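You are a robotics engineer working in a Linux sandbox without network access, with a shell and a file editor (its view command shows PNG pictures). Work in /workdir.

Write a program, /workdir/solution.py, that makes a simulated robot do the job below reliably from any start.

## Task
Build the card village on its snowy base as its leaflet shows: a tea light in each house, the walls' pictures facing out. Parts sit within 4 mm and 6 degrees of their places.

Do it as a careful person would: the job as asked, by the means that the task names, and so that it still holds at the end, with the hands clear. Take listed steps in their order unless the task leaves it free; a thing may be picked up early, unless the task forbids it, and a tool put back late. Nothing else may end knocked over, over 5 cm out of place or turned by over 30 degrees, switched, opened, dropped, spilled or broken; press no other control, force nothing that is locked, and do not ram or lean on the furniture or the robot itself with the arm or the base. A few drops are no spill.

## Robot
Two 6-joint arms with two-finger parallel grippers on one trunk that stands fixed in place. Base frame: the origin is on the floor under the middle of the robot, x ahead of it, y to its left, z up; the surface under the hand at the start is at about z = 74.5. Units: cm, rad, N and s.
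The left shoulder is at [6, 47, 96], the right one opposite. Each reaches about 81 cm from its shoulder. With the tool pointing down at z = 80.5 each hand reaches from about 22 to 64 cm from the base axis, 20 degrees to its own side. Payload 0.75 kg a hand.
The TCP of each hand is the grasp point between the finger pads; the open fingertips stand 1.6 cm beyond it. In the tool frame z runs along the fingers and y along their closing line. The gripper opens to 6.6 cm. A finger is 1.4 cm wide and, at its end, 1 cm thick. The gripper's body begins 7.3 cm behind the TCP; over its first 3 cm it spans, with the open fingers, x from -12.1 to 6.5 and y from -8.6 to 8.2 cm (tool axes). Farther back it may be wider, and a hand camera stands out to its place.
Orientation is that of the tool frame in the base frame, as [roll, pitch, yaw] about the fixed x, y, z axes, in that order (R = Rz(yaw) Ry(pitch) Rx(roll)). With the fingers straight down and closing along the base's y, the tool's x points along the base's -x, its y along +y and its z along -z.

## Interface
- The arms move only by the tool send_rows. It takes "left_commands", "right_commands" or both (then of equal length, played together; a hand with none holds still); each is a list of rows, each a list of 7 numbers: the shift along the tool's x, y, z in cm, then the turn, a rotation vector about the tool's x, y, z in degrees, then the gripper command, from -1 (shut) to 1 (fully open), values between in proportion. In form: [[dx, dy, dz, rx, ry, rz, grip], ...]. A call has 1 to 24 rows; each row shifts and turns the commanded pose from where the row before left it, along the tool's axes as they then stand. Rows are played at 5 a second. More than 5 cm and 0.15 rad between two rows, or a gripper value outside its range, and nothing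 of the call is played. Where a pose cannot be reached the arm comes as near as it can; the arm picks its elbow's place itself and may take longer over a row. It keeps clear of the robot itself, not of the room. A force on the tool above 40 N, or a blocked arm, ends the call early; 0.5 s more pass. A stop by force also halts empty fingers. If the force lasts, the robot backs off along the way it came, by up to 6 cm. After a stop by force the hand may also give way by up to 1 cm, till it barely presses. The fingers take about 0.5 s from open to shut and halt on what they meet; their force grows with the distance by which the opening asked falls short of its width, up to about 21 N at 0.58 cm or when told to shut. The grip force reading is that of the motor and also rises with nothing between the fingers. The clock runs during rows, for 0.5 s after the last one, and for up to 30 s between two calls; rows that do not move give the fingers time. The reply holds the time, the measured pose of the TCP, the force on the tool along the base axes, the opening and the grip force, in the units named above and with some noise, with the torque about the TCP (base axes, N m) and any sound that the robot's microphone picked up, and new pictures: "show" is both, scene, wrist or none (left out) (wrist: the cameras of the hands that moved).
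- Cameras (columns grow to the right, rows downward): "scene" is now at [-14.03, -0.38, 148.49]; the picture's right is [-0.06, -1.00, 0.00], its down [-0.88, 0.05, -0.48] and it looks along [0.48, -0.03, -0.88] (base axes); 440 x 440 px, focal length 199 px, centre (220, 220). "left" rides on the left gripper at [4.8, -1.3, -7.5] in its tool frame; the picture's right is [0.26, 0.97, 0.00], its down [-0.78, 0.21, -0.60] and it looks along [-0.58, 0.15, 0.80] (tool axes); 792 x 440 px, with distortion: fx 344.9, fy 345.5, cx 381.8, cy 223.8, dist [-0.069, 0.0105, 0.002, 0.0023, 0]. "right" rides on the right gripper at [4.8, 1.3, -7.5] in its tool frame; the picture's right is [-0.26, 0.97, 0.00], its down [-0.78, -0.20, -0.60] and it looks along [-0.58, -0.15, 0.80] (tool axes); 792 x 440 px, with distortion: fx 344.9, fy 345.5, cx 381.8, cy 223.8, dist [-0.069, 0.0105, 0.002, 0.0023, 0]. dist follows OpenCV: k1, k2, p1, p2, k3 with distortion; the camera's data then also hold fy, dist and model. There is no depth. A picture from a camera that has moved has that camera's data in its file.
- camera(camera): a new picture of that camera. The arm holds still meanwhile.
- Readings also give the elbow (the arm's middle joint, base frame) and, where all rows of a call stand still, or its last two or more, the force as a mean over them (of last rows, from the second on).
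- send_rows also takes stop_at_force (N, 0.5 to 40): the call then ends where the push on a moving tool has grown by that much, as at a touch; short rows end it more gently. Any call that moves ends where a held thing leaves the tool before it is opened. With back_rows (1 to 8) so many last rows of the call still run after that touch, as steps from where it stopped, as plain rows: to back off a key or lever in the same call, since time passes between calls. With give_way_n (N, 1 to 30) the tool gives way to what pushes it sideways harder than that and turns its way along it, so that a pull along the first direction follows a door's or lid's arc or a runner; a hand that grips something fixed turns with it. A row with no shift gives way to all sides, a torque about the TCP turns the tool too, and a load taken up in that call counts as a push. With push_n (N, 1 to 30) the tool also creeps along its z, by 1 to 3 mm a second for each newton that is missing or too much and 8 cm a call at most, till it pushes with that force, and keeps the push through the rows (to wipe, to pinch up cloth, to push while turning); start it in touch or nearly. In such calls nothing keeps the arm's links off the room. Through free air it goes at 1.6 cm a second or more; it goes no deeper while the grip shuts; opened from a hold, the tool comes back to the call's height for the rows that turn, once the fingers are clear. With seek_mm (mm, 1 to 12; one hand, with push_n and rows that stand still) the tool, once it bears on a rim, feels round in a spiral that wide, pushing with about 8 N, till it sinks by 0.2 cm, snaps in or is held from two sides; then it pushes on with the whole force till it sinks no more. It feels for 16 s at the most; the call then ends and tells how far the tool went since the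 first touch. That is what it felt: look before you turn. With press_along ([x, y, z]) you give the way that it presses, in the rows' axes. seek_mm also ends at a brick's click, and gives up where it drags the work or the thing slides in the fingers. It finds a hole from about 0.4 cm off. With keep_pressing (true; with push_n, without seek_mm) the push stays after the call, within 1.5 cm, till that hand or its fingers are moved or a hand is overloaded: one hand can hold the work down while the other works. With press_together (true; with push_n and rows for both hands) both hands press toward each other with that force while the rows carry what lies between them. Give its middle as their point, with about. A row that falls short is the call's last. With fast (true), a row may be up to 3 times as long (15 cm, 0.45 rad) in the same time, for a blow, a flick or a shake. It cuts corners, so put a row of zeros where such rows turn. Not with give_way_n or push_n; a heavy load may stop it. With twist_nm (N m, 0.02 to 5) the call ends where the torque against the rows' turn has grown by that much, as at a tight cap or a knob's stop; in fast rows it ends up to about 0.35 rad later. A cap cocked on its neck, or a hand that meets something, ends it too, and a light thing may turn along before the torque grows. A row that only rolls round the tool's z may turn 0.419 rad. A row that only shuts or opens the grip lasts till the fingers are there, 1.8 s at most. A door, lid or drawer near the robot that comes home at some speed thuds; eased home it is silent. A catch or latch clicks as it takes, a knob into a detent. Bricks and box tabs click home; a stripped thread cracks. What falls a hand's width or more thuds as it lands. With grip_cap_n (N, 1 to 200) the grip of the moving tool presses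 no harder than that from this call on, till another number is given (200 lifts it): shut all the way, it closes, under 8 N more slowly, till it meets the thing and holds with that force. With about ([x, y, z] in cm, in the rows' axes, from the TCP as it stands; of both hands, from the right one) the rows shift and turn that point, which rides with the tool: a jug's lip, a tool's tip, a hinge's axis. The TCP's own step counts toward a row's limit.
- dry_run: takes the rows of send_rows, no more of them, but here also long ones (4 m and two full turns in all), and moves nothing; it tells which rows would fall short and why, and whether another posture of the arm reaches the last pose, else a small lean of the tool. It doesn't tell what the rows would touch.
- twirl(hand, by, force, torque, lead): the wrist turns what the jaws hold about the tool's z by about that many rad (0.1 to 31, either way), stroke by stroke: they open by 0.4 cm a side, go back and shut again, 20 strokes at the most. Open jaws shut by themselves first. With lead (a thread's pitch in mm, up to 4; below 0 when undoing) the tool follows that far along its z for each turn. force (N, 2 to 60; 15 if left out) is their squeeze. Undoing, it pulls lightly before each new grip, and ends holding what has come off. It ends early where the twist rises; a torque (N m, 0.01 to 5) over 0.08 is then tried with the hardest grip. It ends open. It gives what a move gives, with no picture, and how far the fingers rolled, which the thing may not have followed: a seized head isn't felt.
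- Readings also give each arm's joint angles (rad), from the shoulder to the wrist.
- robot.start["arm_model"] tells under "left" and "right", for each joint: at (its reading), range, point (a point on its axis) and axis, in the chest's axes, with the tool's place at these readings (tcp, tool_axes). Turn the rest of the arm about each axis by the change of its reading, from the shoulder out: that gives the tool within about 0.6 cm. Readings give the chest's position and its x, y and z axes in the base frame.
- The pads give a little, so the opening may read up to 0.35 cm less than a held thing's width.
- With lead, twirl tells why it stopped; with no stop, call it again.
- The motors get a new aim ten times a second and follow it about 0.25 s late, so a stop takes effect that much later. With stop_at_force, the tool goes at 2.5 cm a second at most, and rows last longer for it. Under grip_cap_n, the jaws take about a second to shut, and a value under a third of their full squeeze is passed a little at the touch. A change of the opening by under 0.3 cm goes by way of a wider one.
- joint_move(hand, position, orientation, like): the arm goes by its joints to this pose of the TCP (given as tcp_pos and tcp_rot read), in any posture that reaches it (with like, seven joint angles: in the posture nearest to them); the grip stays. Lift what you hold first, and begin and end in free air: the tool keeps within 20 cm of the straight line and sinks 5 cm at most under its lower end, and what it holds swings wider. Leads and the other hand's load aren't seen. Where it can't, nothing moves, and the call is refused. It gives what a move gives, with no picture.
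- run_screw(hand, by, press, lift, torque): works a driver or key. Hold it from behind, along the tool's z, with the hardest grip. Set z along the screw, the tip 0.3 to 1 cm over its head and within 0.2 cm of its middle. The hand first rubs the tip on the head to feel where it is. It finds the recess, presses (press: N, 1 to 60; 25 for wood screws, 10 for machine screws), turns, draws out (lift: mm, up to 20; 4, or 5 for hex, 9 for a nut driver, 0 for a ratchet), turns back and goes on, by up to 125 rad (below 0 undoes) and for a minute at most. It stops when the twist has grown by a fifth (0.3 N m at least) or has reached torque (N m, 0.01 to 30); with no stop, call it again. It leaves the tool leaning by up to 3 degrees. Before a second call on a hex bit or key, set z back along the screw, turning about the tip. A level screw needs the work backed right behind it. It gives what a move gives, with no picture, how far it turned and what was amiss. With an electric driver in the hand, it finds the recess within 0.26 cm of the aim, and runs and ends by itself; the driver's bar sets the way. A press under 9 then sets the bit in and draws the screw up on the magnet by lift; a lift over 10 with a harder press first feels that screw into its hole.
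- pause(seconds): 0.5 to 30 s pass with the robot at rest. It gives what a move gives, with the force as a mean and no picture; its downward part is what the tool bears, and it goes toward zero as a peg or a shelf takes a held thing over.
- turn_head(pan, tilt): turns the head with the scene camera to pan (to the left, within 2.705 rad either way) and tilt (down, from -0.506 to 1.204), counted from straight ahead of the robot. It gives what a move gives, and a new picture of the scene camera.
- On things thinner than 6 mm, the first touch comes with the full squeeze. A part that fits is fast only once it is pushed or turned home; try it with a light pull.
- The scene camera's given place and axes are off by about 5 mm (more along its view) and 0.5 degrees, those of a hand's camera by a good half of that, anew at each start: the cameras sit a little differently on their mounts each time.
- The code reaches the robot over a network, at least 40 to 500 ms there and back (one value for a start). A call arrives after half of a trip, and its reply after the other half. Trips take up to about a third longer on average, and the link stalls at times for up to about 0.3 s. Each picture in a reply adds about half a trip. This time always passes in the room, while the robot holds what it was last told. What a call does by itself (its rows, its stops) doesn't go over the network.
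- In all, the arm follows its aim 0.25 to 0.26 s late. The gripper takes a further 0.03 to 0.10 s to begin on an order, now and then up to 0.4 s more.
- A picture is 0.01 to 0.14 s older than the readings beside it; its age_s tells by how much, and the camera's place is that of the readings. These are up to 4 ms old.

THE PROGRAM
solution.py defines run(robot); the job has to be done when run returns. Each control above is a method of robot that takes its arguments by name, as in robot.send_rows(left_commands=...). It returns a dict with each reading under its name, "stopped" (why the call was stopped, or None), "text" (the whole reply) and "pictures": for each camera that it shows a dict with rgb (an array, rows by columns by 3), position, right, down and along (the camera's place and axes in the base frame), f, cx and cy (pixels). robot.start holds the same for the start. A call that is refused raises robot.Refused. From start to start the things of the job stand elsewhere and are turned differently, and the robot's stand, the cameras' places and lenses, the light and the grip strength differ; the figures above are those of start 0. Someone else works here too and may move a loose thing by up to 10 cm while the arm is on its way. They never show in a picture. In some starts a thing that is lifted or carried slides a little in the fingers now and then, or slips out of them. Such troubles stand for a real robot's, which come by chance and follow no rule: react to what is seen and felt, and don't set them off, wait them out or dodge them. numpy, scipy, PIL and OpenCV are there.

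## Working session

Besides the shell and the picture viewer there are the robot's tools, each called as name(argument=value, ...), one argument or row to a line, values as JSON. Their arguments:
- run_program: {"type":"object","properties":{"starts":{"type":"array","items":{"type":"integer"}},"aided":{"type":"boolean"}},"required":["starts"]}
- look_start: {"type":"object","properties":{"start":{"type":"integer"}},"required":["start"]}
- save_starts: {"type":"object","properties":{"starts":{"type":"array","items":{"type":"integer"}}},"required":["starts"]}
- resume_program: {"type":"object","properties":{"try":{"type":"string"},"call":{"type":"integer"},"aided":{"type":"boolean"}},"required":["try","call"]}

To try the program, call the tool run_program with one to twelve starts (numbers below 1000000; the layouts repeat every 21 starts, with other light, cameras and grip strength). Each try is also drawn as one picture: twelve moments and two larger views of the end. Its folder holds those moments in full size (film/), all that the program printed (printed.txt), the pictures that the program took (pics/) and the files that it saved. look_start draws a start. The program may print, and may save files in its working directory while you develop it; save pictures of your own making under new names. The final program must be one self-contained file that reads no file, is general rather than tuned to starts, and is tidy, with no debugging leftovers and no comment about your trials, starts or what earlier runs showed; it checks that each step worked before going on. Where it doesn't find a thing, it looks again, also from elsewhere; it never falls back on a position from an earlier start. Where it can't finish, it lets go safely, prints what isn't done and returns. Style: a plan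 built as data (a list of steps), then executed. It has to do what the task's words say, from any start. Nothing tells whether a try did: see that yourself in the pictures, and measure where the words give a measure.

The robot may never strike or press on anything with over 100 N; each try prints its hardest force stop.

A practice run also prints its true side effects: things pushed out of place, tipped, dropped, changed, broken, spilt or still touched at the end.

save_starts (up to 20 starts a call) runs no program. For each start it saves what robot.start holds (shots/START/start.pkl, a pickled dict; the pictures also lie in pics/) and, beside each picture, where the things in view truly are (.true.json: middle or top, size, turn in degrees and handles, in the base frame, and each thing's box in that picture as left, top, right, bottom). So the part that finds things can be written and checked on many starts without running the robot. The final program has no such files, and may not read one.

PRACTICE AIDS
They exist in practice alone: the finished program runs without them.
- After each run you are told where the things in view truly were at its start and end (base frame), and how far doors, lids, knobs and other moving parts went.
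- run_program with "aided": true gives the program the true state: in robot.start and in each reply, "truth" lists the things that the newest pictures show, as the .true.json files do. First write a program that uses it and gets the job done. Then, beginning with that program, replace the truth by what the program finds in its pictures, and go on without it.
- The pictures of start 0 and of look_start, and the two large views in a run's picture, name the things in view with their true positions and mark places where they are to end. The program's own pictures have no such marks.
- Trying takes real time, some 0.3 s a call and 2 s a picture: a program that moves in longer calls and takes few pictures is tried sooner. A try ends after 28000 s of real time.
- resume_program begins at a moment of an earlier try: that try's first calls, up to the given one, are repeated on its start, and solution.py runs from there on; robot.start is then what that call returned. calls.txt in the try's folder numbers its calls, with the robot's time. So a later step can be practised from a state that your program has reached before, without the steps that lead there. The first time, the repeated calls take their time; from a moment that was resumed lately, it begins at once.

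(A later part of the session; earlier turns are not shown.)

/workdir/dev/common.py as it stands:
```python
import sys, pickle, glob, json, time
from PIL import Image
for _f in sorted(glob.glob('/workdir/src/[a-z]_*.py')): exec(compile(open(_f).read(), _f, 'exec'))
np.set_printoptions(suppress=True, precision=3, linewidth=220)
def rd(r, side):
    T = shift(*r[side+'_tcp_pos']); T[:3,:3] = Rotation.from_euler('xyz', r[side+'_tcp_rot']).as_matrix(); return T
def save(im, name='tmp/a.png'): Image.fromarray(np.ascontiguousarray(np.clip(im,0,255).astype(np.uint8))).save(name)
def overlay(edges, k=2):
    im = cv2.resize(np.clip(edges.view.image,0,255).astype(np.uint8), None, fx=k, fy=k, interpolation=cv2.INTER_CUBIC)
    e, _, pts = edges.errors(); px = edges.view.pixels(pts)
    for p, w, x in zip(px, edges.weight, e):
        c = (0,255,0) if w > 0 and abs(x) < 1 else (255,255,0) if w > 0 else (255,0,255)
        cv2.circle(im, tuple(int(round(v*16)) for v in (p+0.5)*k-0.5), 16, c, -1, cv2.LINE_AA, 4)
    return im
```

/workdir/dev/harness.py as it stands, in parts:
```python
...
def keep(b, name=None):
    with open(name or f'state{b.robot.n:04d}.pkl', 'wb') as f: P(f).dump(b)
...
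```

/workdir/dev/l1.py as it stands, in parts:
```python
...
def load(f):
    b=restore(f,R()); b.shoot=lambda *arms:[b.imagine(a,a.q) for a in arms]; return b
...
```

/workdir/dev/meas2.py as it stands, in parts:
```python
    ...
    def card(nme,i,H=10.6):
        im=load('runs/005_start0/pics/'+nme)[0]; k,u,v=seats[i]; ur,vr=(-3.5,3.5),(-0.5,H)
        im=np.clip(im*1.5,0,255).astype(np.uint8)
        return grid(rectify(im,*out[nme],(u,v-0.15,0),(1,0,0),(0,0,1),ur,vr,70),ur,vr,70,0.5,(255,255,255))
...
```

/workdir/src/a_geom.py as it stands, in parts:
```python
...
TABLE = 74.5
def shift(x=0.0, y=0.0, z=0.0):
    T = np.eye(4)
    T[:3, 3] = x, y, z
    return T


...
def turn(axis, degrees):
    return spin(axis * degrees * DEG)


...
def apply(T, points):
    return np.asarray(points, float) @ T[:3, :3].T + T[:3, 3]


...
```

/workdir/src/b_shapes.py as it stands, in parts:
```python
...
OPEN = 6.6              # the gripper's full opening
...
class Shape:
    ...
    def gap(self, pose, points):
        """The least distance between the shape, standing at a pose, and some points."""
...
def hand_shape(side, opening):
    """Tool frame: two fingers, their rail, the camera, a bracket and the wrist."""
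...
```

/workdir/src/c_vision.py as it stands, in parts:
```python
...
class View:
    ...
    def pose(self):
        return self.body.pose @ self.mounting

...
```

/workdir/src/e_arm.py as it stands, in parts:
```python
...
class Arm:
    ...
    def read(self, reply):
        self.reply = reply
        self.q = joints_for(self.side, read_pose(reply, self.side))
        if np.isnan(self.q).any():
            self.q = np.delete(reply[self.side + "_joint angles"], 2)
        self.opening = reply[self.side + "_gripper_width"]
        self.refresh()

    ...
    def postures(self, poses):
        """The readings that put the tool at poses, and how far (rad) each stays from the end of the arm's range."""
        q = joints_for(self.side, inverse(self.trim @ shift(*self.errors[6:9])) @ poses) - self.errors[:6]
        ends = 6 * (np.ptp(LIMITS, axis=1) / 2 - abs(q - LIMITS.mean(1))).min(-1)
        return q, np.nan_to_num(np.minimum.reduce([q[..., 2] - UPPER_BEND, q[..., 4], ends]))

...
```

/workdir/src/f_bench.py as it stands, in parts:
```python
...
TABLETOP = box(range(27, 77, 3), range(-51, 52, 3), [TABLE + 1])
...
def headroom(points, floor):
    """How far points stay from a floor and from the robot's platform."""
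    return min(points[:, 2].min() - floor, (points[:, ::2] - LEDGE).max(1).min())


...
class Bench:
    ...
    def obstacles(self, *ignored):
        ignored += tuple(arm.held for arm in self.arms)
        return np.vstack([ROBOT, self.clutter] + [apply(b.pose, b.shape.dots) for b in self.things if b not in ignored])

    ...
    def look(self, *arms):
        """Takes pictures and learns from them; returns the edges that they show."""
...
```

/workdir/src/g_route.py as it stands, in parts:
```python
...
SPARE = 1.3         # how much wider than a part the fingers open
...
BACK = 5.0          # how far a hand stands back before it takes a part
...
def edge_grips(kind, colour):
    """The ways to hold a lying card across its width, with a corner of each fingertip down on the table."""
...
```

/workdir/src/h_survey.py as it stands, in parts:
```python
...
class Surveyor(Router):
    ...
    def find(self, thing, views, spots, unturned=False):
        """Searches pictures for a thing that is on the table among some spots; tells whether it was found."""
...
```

```bash
cd /workdir; cat src/i_build.py src/j_run.py
```

```text
# ---------------------------------------------------------------- taking and placing parts

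AIM = {"light": (0.07, 0.07, 0.35, 1.5, 1.5, 6), "roof": (0.15, 0.12, 0.22, 1.5, 1.5, 1.5), "tall": (0.12, 0.12, 0.35, 1.2, 1.2, 2)}
AIM_CARD = (0.15, 0.08, 0.35, 1.2, 1.2, 1.2)


class Builder(Surveyor):
    """Takes parts up, sets them down and checks each step in its pictures."""

    errand = ()     # the places between which a part was last carried

    def go(self, arm, pose):
        arm.trim = np.eye(4)
        q = arm.posture(pose, 0.15)
        if q is None:
            raise NoWay(f"the {arm.side} hand does not reach there")
        self.travel(arm, q)

    @contextlib.contextmanager
    def attempt(self, arm, pose):
        """Remembers the pose that a hand was making for, if that goes wrong."""
        try:
            yield
        except Trouble:
            if not self.doubted:
                self.mishaps.append((arm, pose))
            raise

    def stir(self, pose):
        """Takes the cards near a pose to have been touched."""
        for card in self.slotted:
            card.sure &= np.linalg.norm((card.pose - pose)[:2, 3]) > 7.5

    def reach_round(self, part, arm, grip, place):
        """Brings the open fingers round a part."""
        self.park(self.other(arm))
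        part.lean *= np.sign(place.pose[:3, 0] @ part.pose[:3, 0])
        part.place, part.pose = place, place.pose @ turn(X, part.lean)
        arm.jaws(self.roomy(arm, place.pose @ grip.pose, grip.width + SPARE))
        self.go(arm, place.pose @ grip.pose @ shift(z=-BACK))
        sets = self.look(arm)
        if not place.board and self.resight(part, sets, shift(*part.pose[:3, 3]), (0.7, 0.7, 0, 0, 0, 8)):
            self.stand(part, part.pose)
            self.doubted = [thing for thing in self.doubted if thing is not part]
            sets = self.look(arm)
        self.note("before", part.name, support(sets, part), arm.grip, sets=sets)
        if not (sighted(sets, part) or place.board and sighted(sets, *self.riders(place.board))):
            self.doubted = list(dict.fromkeys([place.board or part] + self.doubted))
        if self.doubted:
            raise Trouble(f"the {self.doubted[0].name} is not where it was")
        arm.line(part.place.pose @ grip.pose)

    def grasp(self, part, arm, grip, place):
        """Shuts a hand on a part."""
        self.reach_round(part, arm, grip, place)
        try:
            if arm.settle(part.place.pose @ grip.pose, np.eye(4), (0.2, 0.1, 0.25, 0.8, 2, 0.8)) > 3:
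                raise Trouble(f"the fingers do not get round the {part.name}")
            arm.jaws(0)
            self.note("shut", arm.opening, between(part.place.pose @ grip.pose, arm.hand.pose) / spread(1, 1))
            if abs(arm.opening - grip.width + 0.07) > 0.12 + 0.15 * grip.width:
                if place.board:
                    self.suspect(part, place)
                raise Trouble(f"the fingers missed the {part.name}")
        except Trouble:
            self.let_go(arm, grip.width)
            raise

    def lift(self, arm, place):
        """Draws a held part up from its place, and shakes it loose where it jams."""
        for stop in place.stops[::-1]:
            for _ in range(4):
                arm.line(place.above(stop) @ inverse(arm.hold))
                self.note("lifted", between(place.above(stop), arm.held.pose) / spread(1, 1), arm.strain)
                if (arm.held.pose - place.pose)[2, 3] > stop - 1.1:
                    break
                arm.wriggle()
            else:
                raise Trouble(f"the {arm.held.name} does not come free")
        self.stir(place.pose)

    def take(self, part, leg):
        arm = leg.arm
        with self.attempt(arm, leg.pick.place.pose @ leg.grip.pose):
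            self.grasp(part, arm, leg.grip, leg.pick.place)
            place, part.place, part.job, part.lean = part.place, None, None, 0.0
            arm.held, arm.hold = part, inverse(leg.grip.pose)
            self.lift(arm, place)

    def pinch(self, card, arm, grip, lean):
        """Closes the fingers loosely round a card in its slot, such that it is left at a lean."""
        goal, wide = card.place.pose @ shift(y=-lean * DEG * grip[2, 3]) @ grip, arm.grip
        for _ in range(3):
            left = arm.settle(goal, np.eye(4), (0.4, 0.06, 0.4, 1.2, 3, 1.5))
            if left > 3:
                return
            arm.jaws(CARD + 0.2 + 0.045 * abs(lean))
            off = between(goal, arm.hand.pose)[1]
            self.note("pinched", card.name, lean, left, between(goal, arm.hand.pose) / spread(1, 1), arm.opening)
            arm.jaws(wide)
            card.lean, card.pose = lean, card.place.pose @ turn(X, lean)
            if abs(off) < 0.13:
                return

    def open_up(self, arm, width):
        if arm.strain > 0.6:
            arm.relax()
        arm.jaws(self.roomy(arm, arm.hand.pose, width + SPARE))
        arm.held = None

    def back_off(self, arm):
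        self.stir(arm.hand.pose)
        poses = [arm.hand.pose @ shift(z=-back) for back in np.linspace(BACK, 0, 6)]
        arm.line(max(poses, key=lambda pose: arm.posture(pose, 0.15) is not None))

    def let_go(self, arm, width):
        self.open_up(arm, width)
        self.back_off(arm)

    def check_load(self, arm, eye, place):
        """Sees how a part lies in the fingers, and where its place is; tells whether the part was seen well."""
        part, sets = arm.held, self.look(arm, eye)
        if self.resight(part, sets, arm.hand.pose, (0.6, 0, 0.6, 0, 10, 0)):
            arm.hold = inverse(arm.hand.pose) @ part.pose
            sets = self.look(arm, eye)
        self.note("load", [support([s], part) for s in sets], arm.opening, sets=sets)
        if place.board in self.doubted:
            raise Trouble(f"the {place.board.name} is not where it was")
        if arm.opening < 0.1 or belied(sets, part):
            raise Trouble(f"the {part.name} is not seen in the fingers")
        return sighted(sets, part)

    def insert(self, arm, eye, place, aim):
        """Lines a held part up with the mouth of its place and lowers it home, in several tries if need be."""
        part, bias, home = arm.held, np.zeros(2), max(0.3 if place.slot else 0.2, place.mouth - 1)

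        def off():
            return between(place.pose, part.pose)[:3]
        for _ in range(8):
            left = arm.settle(place.pose @ shift(*bias, place.mouth + 0.1), arm.hold, aim, HOVER - 0.1)
            self.note("settled", left, between(place.pose, part.pose) / spread(1, 1))
            arm.sink(off()[2] - place.mouth + 0.35, upright=False)
            self.note("plunged", between(place.pose, part.pose) / spread(1, 1), arm.strain)
            if off()[2] < place.mouth - 0.15 or (abs(off()[:2]) < np.multiply(aim[:2], 2.2)).all():
                if off()[2] > 1.5:
                    arm.line(place.above(0.8) @ inverse(arm.hold))
                    self.note("slid", between(place.pose, part.pose) / spread(1, 1), arm.strain)
                arm.sink(np.clip(off()[2] + 0.1, 0.1, 1))
                self.note("sunk", between(place.pose, part.pose) / spread(1, 1), arm.strain)
                if off()[2] > home / 2 + 0.05:
                    arm.wriggle()
                    self.note("wriggled", between(place.pose, part.pose) / spread(1, 1), arm.strain)
                self.check_load(arm, eye, place)
                self.note("in", between(place.pose, part.pose) / spread(1, 1))
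                if off()[2] < home:
                    return
            bias = np.clip(bias - 0.2 * off()[:2], -0.15, 0.15)
            arm.line(place.above(place.mouth + HOVER + 0.2) @ inverse(arm.hold))
            self.check_load(arm, eye, place)
        raise Trouble(f"the {part.name} does not go in")

    def lower(self, arm, eye, place):
        """Takes a held part down to its place, or back up if that fails. A roof stops just short, so as not to drag the walls."""
        aim = AIM.get(arm.held.kind, AIM_CARD)
        try:
            for stop in place.stops[1:]:
                arm.line(place.above(stop) @ inverse(arm.hold))
                self.note("way", between(place.above(stop), arm.held.pose) / spread(1, 1), arm.strain)
                if arm.settle(place.above(stop), arm.hold, (0.12, 0.15, 0.4, 1.5, 1.5, 2)) > 4:
                    raise Trouble(f"the {arm.held.name} is held up on its way down")
            if len(place.stops) > 1:
                self.check_load(arm, eye, place)
            if place.mouth:
                arm.line(place.above(place.mouth + HOVER) @ inverse(arm.hold))
                self.note("way", between(place.above(place.mouth + HOVER), arm.held.pose) / spread(1, 1), arm.strain)
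                self.insert(arm, eye, place, aim)
            elif arm.settle(place.above(0.35), arm.hold, aim) > 2:
                raise Trouble(f"the {arm.held.name} does not come down on its place")
            self.note("down", between(place.pose, arm.held.pose) / spread(1, 1), arm.strain)
        except Trouble:
            for stop in place.stops[::-1]:
                if stop > between(place.pose, arm.held.pose)[2]:
                    arm.line(place.above(stop) @ inverse(arm.hold))
            self.stir(place.pose)
            raise

    def put(self, part, leg, lean=None):
        """Sets a held part down, and leaves it at a lean if one is given."""
        arm, eye, place = leg.arm, self.other(leg.arm), leg.put.place
        with self.attempt(arm, place.pose @ leg.grip.pose):
            poses = [place.above(height) for height in (place.stops[0], place.mouth + HOVER)]
            hands = [pose @ inverse(arm.hold) for pose in (*poses[::-1], place.pose)]
            self.park(eye)
            self.go(arm, hands[1])
            ghosts = [Body("", hand, arm.hand.shape) for hand in hands + [hands[2] @ shift(z=-BACK)]]
            self.watch(self.outlooks(eye, part, poses, ghosts))
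            if not self.check_load(arm, eye, place):
                raise Trouble(f"the {part.name} is hard to see in the fingers")
            self.note("hover", between(poses[0], part.pose) / spread(1, 1), "hold", between(inverse(leg.grip.pose), arm.hold) / spread(1, 1))
            if np.greater(apart(leg.grip.pose, inverse(arm.hold)), (1, 6)).any():
                raise Trouble(f"the {part.name} has slid in the fingers")
            self.lower(arm, eye, place)
            self.open_up(arm, leg.grip.width)
            part.place, part.pose, part.toppled = place, place.pose, part.toppled and not place.board
            if lean is not None and leg.grip.width < 1:
                self.pinch(part, arm, inverse(arm.hold), lean)
            self.back_off(arm)
            self.check_placed(part, self.look(arm, eye))

    def carry(self, part, legs, lean=None):
        for leg in legs:
            self.note("LEG", part.name, leg.arm.side, between(DOWN, leg.grip.pose) / spread(1, 1))
            self.errand = [visit.place for visit in (leg.pick, leg.put) if visit.place]
            if part.place:
                self.take(part, leg)
            self.put(part, leg, lean if leg is legs[-1] else None)
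            self.trusted = []

    def deliver(self, part, job):
        legs = self.route(part, job.place)[1]
        if not legs:
            raise NoWay(f"no hand can take the {part.name} to its place")
        self.carry(part, legs, job.lean)
        part.job = job
        self.note("DONE", job.house, job.kind)

    def set_aside(self, part, *ghosts):
        """Stands a part at the free place that is easiest to get to, clear of some ghosts."""
        points = np.vstack([self.obstacles(part)] + [apply(ghost.pose, ghost.shape.dots) for ghost in ghosts])
        legs = self.route(part, *self.stations(part, points))[1]
        if not legs:
            raise NoWay(f"there is no place for the {part.name}")
        self.carry(part, legs)

    def lay_down(self, part):
        """Lets go of a held part just above the bare table."""
        arm = self.holder(part)
        room = self.gauge(arm)
        for spot, angle in itertools.product(self.clearings(part, self.obstacles()), range(0, 360, 45)):
            pose = spot.above(0.5 + part.foot) @ turn(Z, angle) @ inverse(arm.hold)
            if all(q is not None and room(q)[0] > 0.3 for q in map(arm.posture, (pose, shift(z=BACK) @ pose))):
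                self.go(arm, shift(z=BACK) @ pose)
                arm.line(pose)
                self.stand(part, part.pose)
                return self.let_go(arm, arm.opening)

    def recover(self):
        """Notes where a part that has left the fingers may be: at the places that it was between, or on what was below."""
        for arm in self.arms:
            if arm.held and arm.opening < 0.1:
                part, arm.held = arm.held, None
                below = shift(*part.pose[:2, 3], TABLE + BOARD) @ turn(Z, yaw(part.pose))
                places = [place for place in self.errand if place.board and apart(place.pose, below)[0] < 8]
                places += [Place(board, inverse(board.pose) @ below, mouth=0.3) for board in (self.base, self.rack)
                           if part.kind in LOOSE and board.covers(below[:3, 3], 0)]
                self.stand(part, self.suspect(part, *places))
                self.trusted.append(part)

    def tidy(self):
        """Stands the cards that have fallen over in free slots."""
        with contextlib.suppress(NoWay):
            while any(part.toppled for part in self.parts):
                self.set_aside(max(self.parts, key=lambda part: (bool(self.holder(part)), part.toppled)))

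    def plumb(self, card, lean):
        """Leaves a card that stands in the base at another lean."""
        choices = [grip._replace(width=CARD + 0.16 * grip.pose[2, 3]) for grip in card.grips]
        visits = self.visits(card, Place(self.base, card.place.offset, card.place.slot, stops=()), choices, self.obstacles(card))
        if not visits:
            raise NoWay(f"no hand can set the {card.name} straight")
        arm, index = min(visits, key=lambda key: visits[key].price + 0.5 * choices[key[1]].price - 0.3 * choices[key[1]].pose[2, 3])
        grip, place = choices[index], card.place.moved(inverse(card.place.offset) @ visits[arm, index].place.offset)
        self.note("PLUMB", card.name, arm.side, card.lean, lean, between(DOWN, grip.pose) / spread(1, 1))
        with self.attempt(arm, place.pose @ grip.pose):
            self.reach_round(card, arm, grip, place)
            self.pinch(card, arm, grip.pose, lean)
            self.back_off(arm)
            self.note("plumbed", sets=self.look(arm))

    def tow(self, goal):
        """Draws the rack a little way over the table, by a low card that lies in line with the table's drag."""
        for part in self.in_the_way(goal):
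            self.set_aside(part, Body("", shift(x=-1) @ goal, self.rack.shape))
        change, feet = goal @ inverse(self.rack.pose), apply(self.rack.pose, box(range(-24, 25, 4), (-4, 4), [0]))
        drag, offers = unit(apply(change, feet) - feet), []
        for card in self.riders(self.rack)[1:]:
            choices, twist = card.grips, abs(np.cross(feet - card.pose[:3, 3], drag)[:, 2].mean())
            for (arm, index), visit in self.visits(card, card.place, choices, self.obstacles(card), onward=change).items():
                grip = choices[index]
                price = visit.price + grip.price + 0.15 * twist + 0.1 * (grip.pose[2, 3] + 5 * (card.kind == "tall"))
                offers.append((price, card, arm, grip, visit.place))
        if not offers:
            raise NoWay("no hand can draw the rack")
        _, card, arm, grip, place = min(offers, key=lambda offer: offer[0])
        self.note("TOW", card.name, arm.side, between(self.rack.pose, goal) / spread(1, 1))
        with self.attempt(arm, place.pose @ grip.pose):
            self.grasp(card, arm, grip, place)
            start = arm.hand.pose
            try:
                arm.line(goal @ inverse(self.rack.pose) @ start, 0.3)
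                left = arm.settle(goal @ inverse(self.rack.pose) @ start, np.eye(4), (0.3, 0.3, 0.3, 2.5, 2.5, 1.5), effort=3)
                self.note("drawn", left, arm.strain)
            finally:
                moved = arm.hand.pose @ inverse(start) @ self.rack.pose
                pivot = apply(moved, place.offset[:3, 3])[:2]
                self.stand(self.rack, shift(*pivot, TABLE + BOARD) @ turn(Z, yaw(moved)) @ shift(*-place.offset[:2, 3]))
                self.doubted.append(self.rack)
                self.let_go(arm, CARD)
        self.track()
        self.note("towed", between(goal, self.rack.pose) / spread(1, 1))


# ---------------------------------------------------------------- the leaflet, step by step

# A step's tasks (kind, house, side), the lean that its cards are left at, and the leans that other cards must have for it.
# The window walls fit closely, so the walls beside them are first tipped apart like a funnel, and set upright afterwards.
Step = collections.namedtuple("Step", "tasks lean needs")
APART = 5.0
SETBACKS = 25       # so many troubles are put up with
ENDS = [(kind, house, side) for house in PLOTS for kind, side in WALL_SIDES if kind != "window"]
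SIDES = [(kind, house, side) for house in PLOTS for kind, side in WALL_SIDES if kind == "window"]
PLAN = [
    Step([("light", house) for house in PLOTS], None, {}),
    Step(ENDS, APART, {}),
    Step(SIDES, 0, {"door": APART, "gable": APART}),
    Step([("roof", house) for house in PLOTS], None, {"door": 0, "gable": 0, "window": 0}),
    Step([("short", house) for house in PLOTS], 0, {"door": 0, "gable": 0}),
    Step([("tall", house) for house in PLOTS], None, {"short": 0}),
]


class Foreman(Builder):
    """Works through the plan; after any trouble it finds out how things stand, and plans anew."""

    def __init__(self, robot):
        super().__init__(robot)
        self.plumbings = collections.Counter()

    def undone(self, plan):
        """The steps of a plan that are left, each as a list of the jobs that are left of it."""
        done = [part.job.task for part in self.parts if part.job]
        steps = [[Job(self.base, task, step.lean, step.needs) for task in step.tasks if task not in done] for step in plan]
        return [jobs for jobs in steps if jobs]

    def straighten(self, needs, houses):
        """Makes sure that the cards of some houses have the leans that are needed."""
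        cards = [card for card in self.slotted if card.job and card.job.house in houses and card.kind in needs]
        looks = collections.Counter()
        while True:
            self.track()
            wrong = [card for card in cards if card.sure and abs(card.lean - needs[card.kind]) > LEAN / 2 and self.plumbings[card] < 10]
            unsure = [card for card in cards if not card.sure and looks[card] < 3]
            if wrong:
                card = min(wrong, key=lambda card: card.kind == "window")
                self.plumbings[card] += 1
                hindrances = [arm.held for arm in self.arms if arm.held] + self.roofs_over(card)
                if hindrances:
                    self.set_aside(hindrances[0])
                    raise Trouble(f"the {card.name} leans")
                self.plumb(card, needs[card.kind])
                looks.clear()
            elif unsure:
                with contextlib.suppress(NoWay):
                    self.examine(unsure[0], again=looks[unsure[0]] > 0)
                looks[unsure[0]] += 1
            else:
                return

    def advance(self, steps):
        """Does the first of some steps. If its parts are hard to reach, the rack is drawn to a better place first."""
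        self.straighten(steps[0][0].needs, [job.house for job in steps[0]])
        for tows in range(4):
            moves = self.schedule(steps[0], iter(range(4)))
            self.note("schedule", moves and [f"{m.part.name}:{m.price:.1f}" for m in moves])
            if tows == 3 or any(arm.held for arm in self.arms) or (moves and (tows or self.hardship(steps[:1]) < 4)):
                break
            goal = self.handier_rack(steps)
            if goal is None or (moves and np.less(apart(goal, self.rack.pose), (0.8, 2)).all()):
                break
            self.tow(goal)
        if not moves:
            raise NoWay("no hand can bring the next parts to their places")
        for index, move in enumerate(moves):
            self.straighten(move.job.needs, [later.job.house for later in moves[index:]])
            self.deliver(move.part, move.job)

    def inspect(self):
        """Looks the finished village over; whatever sits askew is put on again."""
        for part in self.parts:
            if part.kind in ("roof", "tall"):
                self.suspect(part, part.place)
        self.straighten({"door": 0, "gable": 0}, PLOTS)

    def work(self, plan):
        """Tells whether the plan was carried out."""
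        for arm in self.arms:
            arm.anchor(arm.q)
        for _ in range(SETBACKS):
            try:
                if self.rack_home is None:
                    self.survey()
                self.recover()
                self.track()
                self.tidy()
                while self.undone(plan):
                    self.advance(self.undone(plan))
                self.inspect()
                return True
            except Trouble as trouble:
                print(f"Setback: {trouble}.")
                self.note("TROUBLE", trouble)
                if isinstance(trouble, Lost):
                    break
        return False

    def withdraw(self):
        """Empties the hands and takes them away."""
        for arm, put_down in itertools.product(self.arms, (self.set_aside, self.set_aside, self.lay_down)):
            if arm.held and arm.opening > 0.1:
                with contextlib.suppress(Trouble):
                    put_down(arm.held)
        for arm in self.arms:
            with contextlib.suppress(Trouble):
                self.park(arm)


def run(robot):
    foreman = Foreman(robot)
    finished = foreman.work(PLAN)
    foreman.withdraw()
    left = [f"the {job.kind} on the {job.house} side" for jobs in foreman.undone(PLAN) for job in jobs]
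    left += [f"setting the {card.name} upright" for card in foreman.slotted if card.sure and abs(card.lean) > LEAN / 2]
    print("The village is built." if finished and not left else f"Not done: {', '.join(left) or 'the last check'}.")
```

```bash
cd /workdir; cat dev/harness.py dev/aid.py dev/e17.py dev/e18.py dev/k8.py dev/ev.py; cat tmp/ed.py; ls runs | tail -30; diff -r tmp/src_023 src | wc -l
```

```text
import pickle, time, os, io, resource, traceback
from PIL import Image
np.set_printoptions(suppress=True, precision=2, linewidth=200)
def overlay(edges, k=2):
    im = cv2.resize(np.clip(edges.view.image,0,255).astype(np.uint8), None, fx=k, fy=k, interpolation=cv2.INTER_CUBIC)
    e, _, pts = edges.errors(); px = edges.view.pixels(pts)
    for p, w, x in zip(px, edges.weight, e):
        c = (0,255,0) if w > 0 and abs(x) < 1 else (255,255,0) if w > 0 else (255,0,255)
        cv2.circle(im, tuple(int(round(v*16)) for v in (p+0.5)*k-0.5), 16, c, -1, cv2.LINE_AA, 4)
    return im[::-1, ::-1] if edges.view.size[0] > 500 else im
CLOCK=dict(pic=0,move=0,t0=time.time()); MOVES=[]; LOG=[None]
def say(*w):
    if LOG[0] is None: LOG[0]=open('notes.txt','w')
    print(*w,file=LOG[0],flush=True)
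class Spy:
    def __init__(s, robot, n=0): s.r, s.n, s.start, s.Refused, s.log, s.last = robot, n, robot.start, robot.Refused, [], robot.start
    def __getattr__(s, name):
        if name.startswith('__'): raise AttributeError(name)
        f = getattr(s.r, name)
        def g(**kw):
            t=time.time(); out = f(**kw); CLOCK['pic' if out.get('pictures') else 'move']+=time.time()-t; s.n += 1; s.last = out
            s.log.append((s.n, name, kw, {k: v for k, v in out.items() if k not in ('pictures', 'text')}))
            for l in out['text'].split('\n'):
                if not l.startswith(('left_', 'right_', 'clock', 'chest', 'head pan')) and 'joints allow' not in l and l.strip() and name != 'camera' and name != 'turn_head': say('   !', s.n, l[:200])
            return out
        return g
def fmt(w):
    if isinstance(w, (tuple, list, np.ndarray)):
        if len(w) and isinstance(w[0], (tuple, list)): return ' '.join(map(fmt,w))
        try: return '[' + ' '.join(str(x) if isinstance(x,(int,np.integer)) else f'{float(x):.2f}' for x in w) + ']'
        except Exception: return str(w)
    return f'{w:.2f}' if isinstance(w, (float, np.floating)) else str(w)
def note(self, *words, sets=None):
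    say(self.robot.n, *map(fmt, words))
    for i, e in enumerate(sets or []):
        Image.fromarray(np.ascontiguousarray(overlay(e))).save(f'o{self.robot.n:04d}_{i}.jpg', quality=85)
Bench.note = note
_play=Arm.play
def play(self, aims, **o):
    q,a=self.q,self.aim
    try: _play(self, aims, **o)
    finally: MOVES.append((self.robot.n,self.side,q,a,np.array(aims),self.q,self.lead.copy()))
Arm.play=play
PNG={}
class P(pickle.Pickler):
    def persistent_id(s, o):
        if isinstance(o, Spy): return 'robot'
        if isinstance(o, Shape): return 'shape'
        if isinstance(o, np.ndarray) and o.ndim==3 and o.size>300000:
            if o.dtype!=np.uint8: return 'shape'
            if id(o) not in PNG:
                if len(PNG)>40: PNG.pop(next(iter(PNG)))
                PNG[id(o)]=o,cv2.imencode('.png',o,[cv2.IMWRITE_PNG_COMPRESSION,1])[1].tobytes()
            return PNG[id(o)][1]
        if isinstance(o, type) and globals().get(o.__name__) is o and o.__module__ != 'builtins' and not hasattr(collections,o.__name__): return o.__name__
def keep(b, name=None):
    with open(name or f'state{b.robot.n:04d}.pkl', 'wb') as f: P(f).dump(b)
def restore(path, robot):
    class U(pickle.Unpickler):
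        def persistent_load(s, pid):
            if isinstance(pid,bytes): return cv2.imdecode(np.frombuffer(pid,np.uint8),1)
            return robot if pid == 'robot' else None if pid=='shape' else globals()[pid]
    b=U(open(path, 'rb')).load()
    if b.base: b.base.shape=base_shape()
    if b.rack: b.rack.shape=rack_shape()
    for p in b.parts:
        p.shape=part_shape(p.kind,p.colour); vars(p).setdefault('lean',0.0); vars(p).setdefault('sure',False); vars(p).setdefault('toppled',False)
        if p.place and not hasattr(p.place,'stops'): p.place.stops=(2.6,)
    vars(b).setdefault('suspects',{}); vars(b).setdefault('plumbings',collections.Counter()); vars(b).setdefault('litter',np.zeros((0,3))); vars(b).setdefault('first_places',[])
    for a in b.arms: a.forearm.shape=forearm_shape(); a.refresh()
    for v in getattr(b,'views',[])+getattr(b,'latest',[]):
        v.__dict__.pop('image',None)
        for x in v.arms: x.shape=forearm_shape() if 'forearm' in x.name else hand_shape(x.name.split()[0],6.6)
    return b
_shoot=Bench.shoot
def shoot(self,*arms):
    views=_shoot(self,*arms); self.shot=arms; v,l,r=self.views,getattr(self,'latest',[]),getattr(self,'relief',None); self.views=self.latest=[]; self.relief=None
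    keep(self,f'look{self.robot.n:04d}.pkl'); self.views,self.latest,self.relief=v,l,r; return views
Bench.shoot=shoot
def dump(b):
    print('calls',b.robot.n,'real',round(time.time()-CLOCK['t0']),'pic',round(CLOCK['pic']),'move',round(CLOCK['move']),'cpu',round(time.process_time()),'MB',resource.getrusage(0).ru_maxrss//1024)
    pickle.dump(b.robot.log, open('log.pkl', 'wb')); pickle.dump(MOVES,open('moves.pkl','wb'))

def from_truth(b, truth, leaf=17):
    t=[t for t in truth if t['name']=='village base'][0]
    b.base=Body('base',shift(*t['centre'][:2],TABLE+BOARD)@turn(Z,t['yaw']),base_shape()); 
    g={t['size'][2]:np.array(t['centre'][:2]) for t in truth if t['name']=='gable wall'}
    d={t['size'][2]:np.array(t['centre'][:2]) for t in truth if t['name']=='door wall'}
    v=g[11.0]-d[11.0]; R=shift(*g[9.0],TABLE+BOARD)@turn(Z,np.degrees(np.arctan2(v[1],v[0])))@shift(3.15,-3.1)
    b.rack=Body('rack',R,rack_shape()); 
    b.parts=[Part(*x) for x in rack_places(b.rack)]
    for t in truth:
        if t['name'] in('snowy roof','battery tea light'):
            b.parts.append(Part('roof' if 'roof' in t['name'] else 'light',None,on_table(shift(*t['centre'][:2])@turn(Z,t['yaw']))))
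    b.clutter=apply(R,[(u,leaf+h*0.35,h-1.4) for u in range(-26,22) for h in range(0,26)]+[(u,v,4) for u in range(-50,-32) for v in range(-22,5)])
LEAF=[17.5,18,17,17,14,16,21,15,16,11,20,12,15,11,12,12,19,18,19,14,15]

_run=run; _init=Foreman.__init__; B=[]
def _i(self,*a): _init(self,*a); B.append(self)
Foreman.__init__=_i
_deliver=Builder.deliver
def deliver(self,*a): _deliver(self,*a); self.views=[]
Builder.deliver=deliver
_survey=Surveyor.survey
def survey(self): _survey(self); keep(self,'survey.pkl')
Surveyor.survey=survey
_note=Bench.note
def note2(self,*w,**k):
    _note(self,*w,**k)
    if w[0]=='TROUBLE': say(''.join('  @'+f.name for f in traceback.extract_tb(w[1].__traceback__))); keep(self,f'trouble{self.robot.n:04d}.pkl')
Bench.note=note2
def run(robot):
    robot=Spy(robot)
    try: _run(robot)
    except Exception as e:
        say(traceback.format_exc()); print(repr(e)); keep(B[0],'crash.pkl')
    finally: dump(B[0])

exec_e17 = True
_note=Bench.note
def note2(self,*w,**k):
    _note(self,*w,**k)
    if w[0]=='TROUBLE': say(''.join('  @'+f.name for f in traceback.extract_tb(w[1].__traceback__))); keep(self,f'trouble{self.robot.n:04d}.pkl')
Bench.note=note2
def drop(b,part,rng):
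    choices=part.grips; pts=b.obstacles(part); vs=b.visits(part,part.place,choices,pts)
    if not vs: return False
    arm,i=min(vs,key=lambda k:vs[k].price+choices[k[1]].price)
    b.errand=[part.place]; b.take(part,Leg(arm,choices[i],vs[arm,i],None)); room=b.gauge(arm)
    light=Part('light',None,on_table(np.eye(4))); spots=[s for s in b.clearings(light,pts) if s.pose[0,3]>31]
    spots.sort(key=lambda s:-min(np.linalg.norm((np.vstack([pts[pts[:,2]<82],b.litter])-s.pose[:3,3])[:,:2],axis=1).min(),7)+rng.normal()*0.5)
    for s in spots:
        for a in rng.permutation(range(0,360,30)):
            q=arm.posture(s.above(rng.uniform(2.5,5))@turn(Z,a)@turn(X,rng.normal()*5)@inverse(arm.hold))
            if q is not None and room(q)[0]>1.5:
                b.travel(arm,q); b.note('DROP',part.name,part.pose[:3,3]); arm.jaws(OPEN if part.kind in LOOSE else 2.5); arm.line(shift(z=5)@arm.hand.pose); arm.jaws(0); b.trusted=[]; return True
def run(robot):
    robot=Spy(robot); b=Foreman(robot); Foreman.inspect=lambda s: None
    rng=np.random.default_rng(int(abs(robot.start['left_tcp_pos'][0])*1000))
    try:
        b.work([]); keep(b,'survey.pkl'); done=0
        kinds=list(rng.permutation(['window','door','short','gable','tall','window']))
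        for kind in kinds:
            for part in rng.permutation([p for p in b.parts if p.kind==kind and not p.toppled]):
                try: ok=drop(b,part,rng)
                except Trouble as t: say('drop failed',t); ok=False
                if ok: break
            else: continue
            r=b.work([]); print(part.name,r,'stood up' if part.place and not part.toppled else 'NOT stood up',robot.n); done+=1
            if not r or part.toppled or done==3 or robot.n>380: break
        b.withdraw()
    except Exception as e:
        say(traceback.format_exc()); print(repr(e)); keep(b,'crash.pkl')
    finally: dump(b)
SETBACKS=7
# search for a fallen card in kept looks: RUN n0 count
exec(open('dev/l1.py').read().split("if __name__")[0])
def note(s,*w,**k):
    if w[0]=='candidate' and w[3]>0.4*w[4] and w[3]>25: print('     ',*map(fmt,w[2:]))
Bench.note=note
for a in sys.argv[1:]:
    run,n0,cnt=a.split(':'); views=[]; before=None
    for f in [f for f in sorted(glob.glob(f'runs/{run}/look*.pkl')) if int(f[-8:-4])>=int(n0)][:int(cnt)]:
        b=load(f); b.__class__=Foreman; card=[p for p in b.parts if p.toppled][0]; b.look(*b.shot); views+=b.latest
        before=card.pose if before is None else before
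        spots=TABLETOP[np.linalg.norm(TABLETOP-before[:3,3],axis=1)<14]; t=time.time()
        ok=b.find(card,views,spots); print(run,f[-8:-4],card.name,ok,round(time.time()-t),flush=True)
        if ok:
            b.doubted=[]; pts=b.obstacles(card); print('   pose',apply(card.pose,card.shape.corners.mean(0)),card.pose[2,:3],'picks',len(b.visits(card,card.place,card.grips,pts)))
            pr,legs=b.route(card,*b.stations(card,pts)); print('   route',pr,len(legs)); break
# events only
import sys,re
for run in sys.argv[1:]:
    L=open(f'runs/{run}/notes.txt').read().split('\n'); out=[]
    cnt=lambda k: sum(len(l.split())>1 and l.split()[1]==k for l in L)
    print('==',run,{k:cnt(k) for k in ('LEG','plunged','wriggled','PLUMB','examined','TOW')},'blind',sum('examined' in l and int(re.search(r'\[(\d+)',l).group(1))<20 for l in L))
    for l in L:
        w=l.split()
        if len(w)<2: continue
        if w[0]=='!' or 'Error' in l or w[1] in ('TROUBLE','towed','found','doubted','fallen') or w[0].startswith('@') or w[1]=='resight' and not re.search(r'\[-?0.00 -?0.00 -?0.00 -?0.00',l): print('  ',l.strip().replace('@work  @advance  ','').replace('@deliver  @deliver  ','')[:150])
        if w[1] in('way','lifted','sunk','plunged','wriggled','down','drawn') and float(w[-1])>1.5: print('   strain',l[:100])
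    print('  ',[l for l in L if ' leans ' in l][-1][:250].replace('window','w').replace('red-','r').replace('blue-','b'))
def sub(f, a, b):
    s=open('/workdir/src/'+f).read(); assert s.count(a)==1,(f,a,s.count(a)); open('/workdir/src/'+f,'w').write(s.replace(a,b))
020_start17
020_start2
020_start3
021_start10
021_start13
021_start19
021_start21
021_start22
021_start23
021_start24
021_start4
022_start25
022_start31
022_start42
022_start44
022_start45
023_start110
023_start111
023_start112
023_start113
023_start114
023_start116
023_start120
023_start123
024_start110
024_start111
024_start113
024_start116
024_start120
024_start123
446
```

```bash
cd /workdir; cat dev/l1.py | head -40; cat tmp/k8a.txt | head -60; for r in 110 120 123 113; do grep -E "DROP|TROUBLE|found" runs/024_start$r/notes.txt | head -5; done
```

```text
exec(open('dev/common.py').read()); exec(open('dev/harness.py').read())
class R: n=0
Bench.note=lambda *a,**k: None
def load(f):
    b=restore(f,R()); b.shoot=lambda *arms:[b.imagine(a,a.q) for a in arms]; return b
def label(b,p):
    o=p.place.offset; h='r' if o[0,3]<0 else 'b'
    return h+p.kind[0]+('' if p.kind!='window' else 'i' if abs(o[0,3])<4 else 'o')
if __name__=='__main__':
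  run=sys.argv[1]
  for f in sorted(glob.glob(f'runs/{run}/look*.pkl')):
    n=int(f[-8:-4])
    if not int(sys.argv[2])<=n<=int(sys.argv[3]): continue
    b=load(f); b.look(*b.shot); out=[]
    for p in b.riders(b.base)[1:]:
        if not p.place.slot: continue
        res=[]
        for lean in (-5.7,0,5.7):
            p.pose=p.place.pose@turn(X,lean)
            sets,_=fit(b.latest,[p],b.things,[Tie(p,p.pose,(0.08,0.04,0.03,0.6,0.2,0.3))],(3,1.5))
            w=sum((e.weight*(abs(e.errors()[0])<1)).sum() for e in sets)
            res.append((w,between(p.place.pose,p.pose)[3]/DEG))
        p.pose=p.place.pose
        k=int(np.argmax([r[0] for r in res])); s=sorted(r[0] for r in res)
        if s[2]>8: out.append(f"{label(b,p)}:{'-0+'[k]}{abs(res[k][1]):.1f}({s[2]:.0f}/{s[1]:.0f})")
    print(n,''.join(a.side[0] for a in b.shot),*out,flush=True)
      1.24 38 76 [43.51 -23.98 76.03] [0.36 -0.91 0.21]
      1.76 103 105 [53.88 -37.02 74.98] [0.10 0.99 0.10]
      1.75 103 105 [53.88 -37.02 74.97] [0.10 0.99 0.10]
      1.21 103 105 [53.88 -37.02 74.98] [0.10 0.99 0.10]
      1.21 47 99 [48.92 -40.09 75.07] [0.01 1.00 0.09]
024_start110 0121 blue gable True 2
   pose [ 55.89 -35.52  75.22] [0.1  0.99 0.1 ] picks 0
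   route inf 0
024_start111 0131 red window False 2
      2.14 303 334 [36.55 24.43 75.16] [-0.00 0.01 1.00]
024_start111 0135 red window True 3
   pose [36.54 24.43 76.21] [-0.    0.01  1.  ] picks 338
   route 1.0 1
      1.48 119 162 [39.49 25.23 74.11] [0.02 0.70 0.71]
      1.48 122 162 [39.66 25.09 73.59] [-0.02 -0.72 0.70]
024_start113 0120 tall True 3
   pose [40.28 27.47 75.98] [-0.02 -0.72  0.7 ] picks 56
   route inf 0
111 DROP blue gable [53.03 -37.36 78.43]
116 TROUBLE the blue gable has fallen
121 found blue gable [0.83 0.48 -0.25 3.26 126.74 9.24] [53.88 -37.02 74.98] [0.10 0.99 0.10]
112 DROP blue gable [32.53 -22.37 79.41]
117 TROUBLE the blue gable has fallen
121 found blue gable [-0.83 0.02 0.36 -169.86 0.95 -57.05] [32.11 -23.03 74.52] [-0.01 -1.00 0.01]
114 DROP tall [33.37 38.50 78.09]
119 TROUBLE the tall has fallen
214 TROUBLE the tall is not to be found
112 DROP tall [38.99 26.98 78.28]
117 TROUBLE the tall has fallen
210 TROUBLE the tall is not to be found
```

```bash
cd /workdir; cat > dev/k9.py <<'E'
# why no picks for a fallen card: RUN n0 count
exec(open('dev/l1.py').read().split("if __name__")[0])
for a in sys.argv[1:]:
    run,n0,cnt=a.split(':'); views=[]; before=None
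    for f in [f for f in sorted(glob.glob(f'runs/{run}/look*.pkl')) if int(f[-8:-4])>=int(n0)][:int(cnt)]:
        b=load(f); b.__class__=Foreman; card=[p for p in b.parts if p.toppled][0]; b.look(*b.shot); views+=b.latest
        before=card.pose if before is None else before
        spots=TABLETOP[np.linalg.norm(TABLETOP-before[:3,3],axis=1)<14]
        if b.find(card,views,spots):
            b.doubted=[]; b.views=b.latest=[]; keep(b,f'tmp/fallen_{run}.pkl')
            pts=b.obstacles(card); c=apply(card.pose,card.shape.corners)
            print(run,card.name,card.pose[:3,3],card.pose[2,:3],'z range',c[:,2].min(),c[:,2].max())
            why=collections.Counter()
            for g in edge_grips(card.kind,card.colour):
                for arm in b.arms:
                  for ang in card.turns:
                    T=card.pose@turn(Z,ang)@g.pose
                    if T[2,2]>0: why['below']+=1; continue
                    tools=np.array([T,T@shift(z=-BACK),shift(z=2.6)@T]); q,e=arm.postures(tools)
                    if e.min()<0.26: why['reach']+=1; continue
                    h=hand_shape(arm.side,min(g.width+SPARE,OPEN))
                    hr=headroom(apply(T,h.corners),TABLE-0.6); gp=h.gap(T,pts)
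                    why['head' if hr<0.3 else 'gap' if gp<0.3 else 'ok']+=1
                    print('   ',arm.side,round(np.degrees(np.arccos(-T[2,2]))),round(hr,2),round(gp,2)) if why.total()%7==0 else 0
            print(why); break
E
timeout 500 python dev/k9.py 024_start110:117:4 024_start120:118:4 024_start123:120:5 024_start113:118:4
```

```text
Traceback (most recent call last):
  File "/workdir/dev/k9.py", line 10, in <module>
    b.doubted=[]; b.views=b.latest=[]; keep(b,f'tmp/fallen_{run}.pkl')
                                       ~~~~^^^^^^^^^^^^^^^^^^^^^^^^^^^
  File "<string>", line 59, in keep
AttributeError: Can't get local object 'load.<locals>.<lambda>'
```

```bash
cd /workdir; sed -i 's/b.views=b.latest=\[\]; keep/b.views=b.latest=[]; del b.shoot; b.robot=None; [setattr(x,"robot",None) for x in b.arms]; keep/' dev/k9.py; timeout 500 python dev/k9.py 024_start110:117:4 024_start120:118:4 024_start123:120:5 024_start113:118:4
```

```text
024_start110 blue gable [ 53.88 -37.02  74.98] [0.1  0.99 0.1 ] z range 74.52005495618862 76.10579918671726
    right 8 0.87 -1.35
    right 16 0.69 -1.1
Counter({'below': 88, 'reach': 70, 'gap': 18})
024_start120 blue gable [ 32.13 -23.04  74.43] [-0.01 -1.    0.02] z range 74.25169124782553 74.77195158716886
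    right 44 -0.37 -1.07
    right 16 0.26 0.42
    right 29 0.26 -0.34
    right 9 0.21 0.58
    right 39 0.21 -0.6
Counter({'below': 88, 'reach': 56, 'head': 32})
024_start123 tall [33.12 38.35 74.41] [-0.02  1.    0.03] z range 74.21865522120058 74.8750558248858
    left 43 -0.43 -3.2
    left 17 0.19 0.18
    left 53 -7.7 -3.53
    left 8 -1.24 -1.04
    left 32 0.27 0.28
    left 33 -5.68 -2.38
    left 53 -3.0 -3.43
    left 28 -5.42 -2.3
Counter({'below': 176, 'reach': 116, 'head': 60})
024_start113 tall [39.66 25.09 73.59] [-0.02 -0.72  0.7 ] z range 73.41440272641442 80.11018864136898
    left 4 0.93 1.3
    left 74 -7.4 -1.86
    left 6 1.03 1.39
    left 44 0.56 -0.99
    left 9 0.81 1.23
    left 81 -4.22 -3.84
    left 14 0.7 0.99
    left 6 2.44 1.22
    left 44 1.24 -0.44
    left 24 1.88 0.61
    left 81 -8.3 -4.03
    left 2 2.44 1.72
    left 59 -2.31 -2.23
    left 4 2.34 2.13
    left 74 -0.96 -1.75
Counter({'below': 144, 'reach': 104, 'ok': 56, 'head': 36, 'gap': 12})
```

```bash
cd /workdir; for r in runs/02[0-3]_*; do echo "== $r $(tail -2 $r/printed.txt | head -1 | cut -c1-80)"; grep -E "TROUBLE|  ! " $r/notes.txt | cut -c1-140 | head -6; done 2>/dev/null | head -150
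```

```text
== runs/020_start0 [('base', [36.3, -2.2], -81), ('rack', [52.8, -2.5], -90), ('light', [31.8, -27.
== runs/020_start1 [('base', [37.9, 4.5], -87), ('rack', [55.8, 3.5], -90), ('light', [35.0, 27.5],
== runs/020_start10 [('base', [34.7, -8.7], -96), ('rack', [55.0, -6.9], -90), ('light', [33.6, -34.
== runs/020_start12 [('base', [36.2, -3.4], -101), ('rack', [52.2, -0.3], -92), ('light', [27.5, 21.
== runs/020_start16 [('base', [33.3, 5.0], -89), ('rack', [55.6, 3.3], -89), ('light', [32.1, -19.5]
== runs/020_start17 [('base', [33.2, 6.1], -90), ('rack', [54.3, 9.3], -90), ('light', [44.0, 11.8],
== runs/020_start2 [('base', [33.9, -15.0], -90), ('rack', [55.4, -15.5], -90), ('light', [45.2, -1
== runs/020_start3 [('base', [37.8, -12.8], -96), ('rack', [57.4, -12.2], -98), ('light', [34.2, 9.
== runs/021_start10 The village is built.
602 TROUBLE the tall is not seen in the fingers
609 TROUBLE the tall has slid in the fingers
== runs/021_start13 The village is built.
387 TROUBLE the blue window is not seen in the fingers
409 TROUBLE the blue window is not seen in the fingers
613 TROUBLE the roof sits askew
637 TROUBLE the roof sits askew
== runs/021_start19 The village is built.
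== runs/021_start21 The village is built.
633 TROUBLE the roof sits askew
659 TROUBLE the roof sits askew
670 TROUBLE the fingers do not get round the roof
== runs/021_start22 The village is built.
452 TROUBLE the fingers do not get round the red window
563 TROUBLE the roof sits askew
== runs/021_start23 Not done: roof (blue side).
309 TROUBLE the blue window is not seen in the fingers
367 TROUBLE the blue window sits askew
557 TROUBLE the roof sits askew
578 TROUBLE the roof sits askew
601 TROUBLE the roof sits askew
623 TROUBLE the roof sits askew
== runs/021_start24 Not done: door (red side), gable (red side), door (blue side), gable (blue side)
76 TROUBLE the roof is not where it was
254 TROUBLE no hand can bring the next parts to their places
288 TROUBLE no hand can bring the next parts to their places
288 TROUBLE no hand can bring the next parts to their places
288 TROUBLE no hand can bring the next parts to their places
288 TROUBLE no hand can bring the next parts to their places
== runs/021_start4 The village is built.
414 TROUBLE no hand can take the red window to its place
497 TROUBLE the rack is not where it was
522 TROUBLE the rack is not to be found
745 TROUBLE the fingers do not get round the short
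== runs/022_start25 The village is built.
540 TROUBLE the right arm cannot go straight there
550 TROUBLE the blue window has slid in the fingers
569 TROUBLE the blue gable leans
810 TROUBLE the roof does not go in
== runs/022_start31 The village is built.
== runs/022_start42 The village is built.
== runs/022_start44 The village is built.
275 TROUBLE the right arm cannot go straight there
591 TROUBLE the fingers do not get round the roof
649 TROUBLE the fingers missed the roof
653 TROUBLE the roof is not where it was
   ! 856 right hand out of reach, approached as far as the arm can: row 1 (row 1: joint 2 at its end (1 is at the shoulder); short by 0.4 cm
857 TROUBLE the right arm was stopped: out of reach
== runs/022_start45 The village is built.
406 TROUBLE the red window is not seen in the fingers
== runs/023_start110 The village is built.
== runs/023_start111 The village is built.
== runs/023_start112 The village is built.
641 TROUBLE no clear way for the right hand
642 TROUBLE no clear way for the right hand
== runs/023_start113 The village is built.
106 TROUBLE the roof is not where it was
== runs/023_start114 Not done: the window on the blue side, the roof on the red side, the roof on the
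603 TROUBLE the blue window sits askew
628 TROUBLE the base is not where it was
672 TROUBLE the roof is not to be found
705 TROUBLE the roof is not to be found
740 TROUBLE the roof is not to be found
777 TROUBLE the roof is not to be found
== runs/023_start116 The village is built.
== runs/023_start120 The village is built.
== runs/023_start123 The village is built.
```

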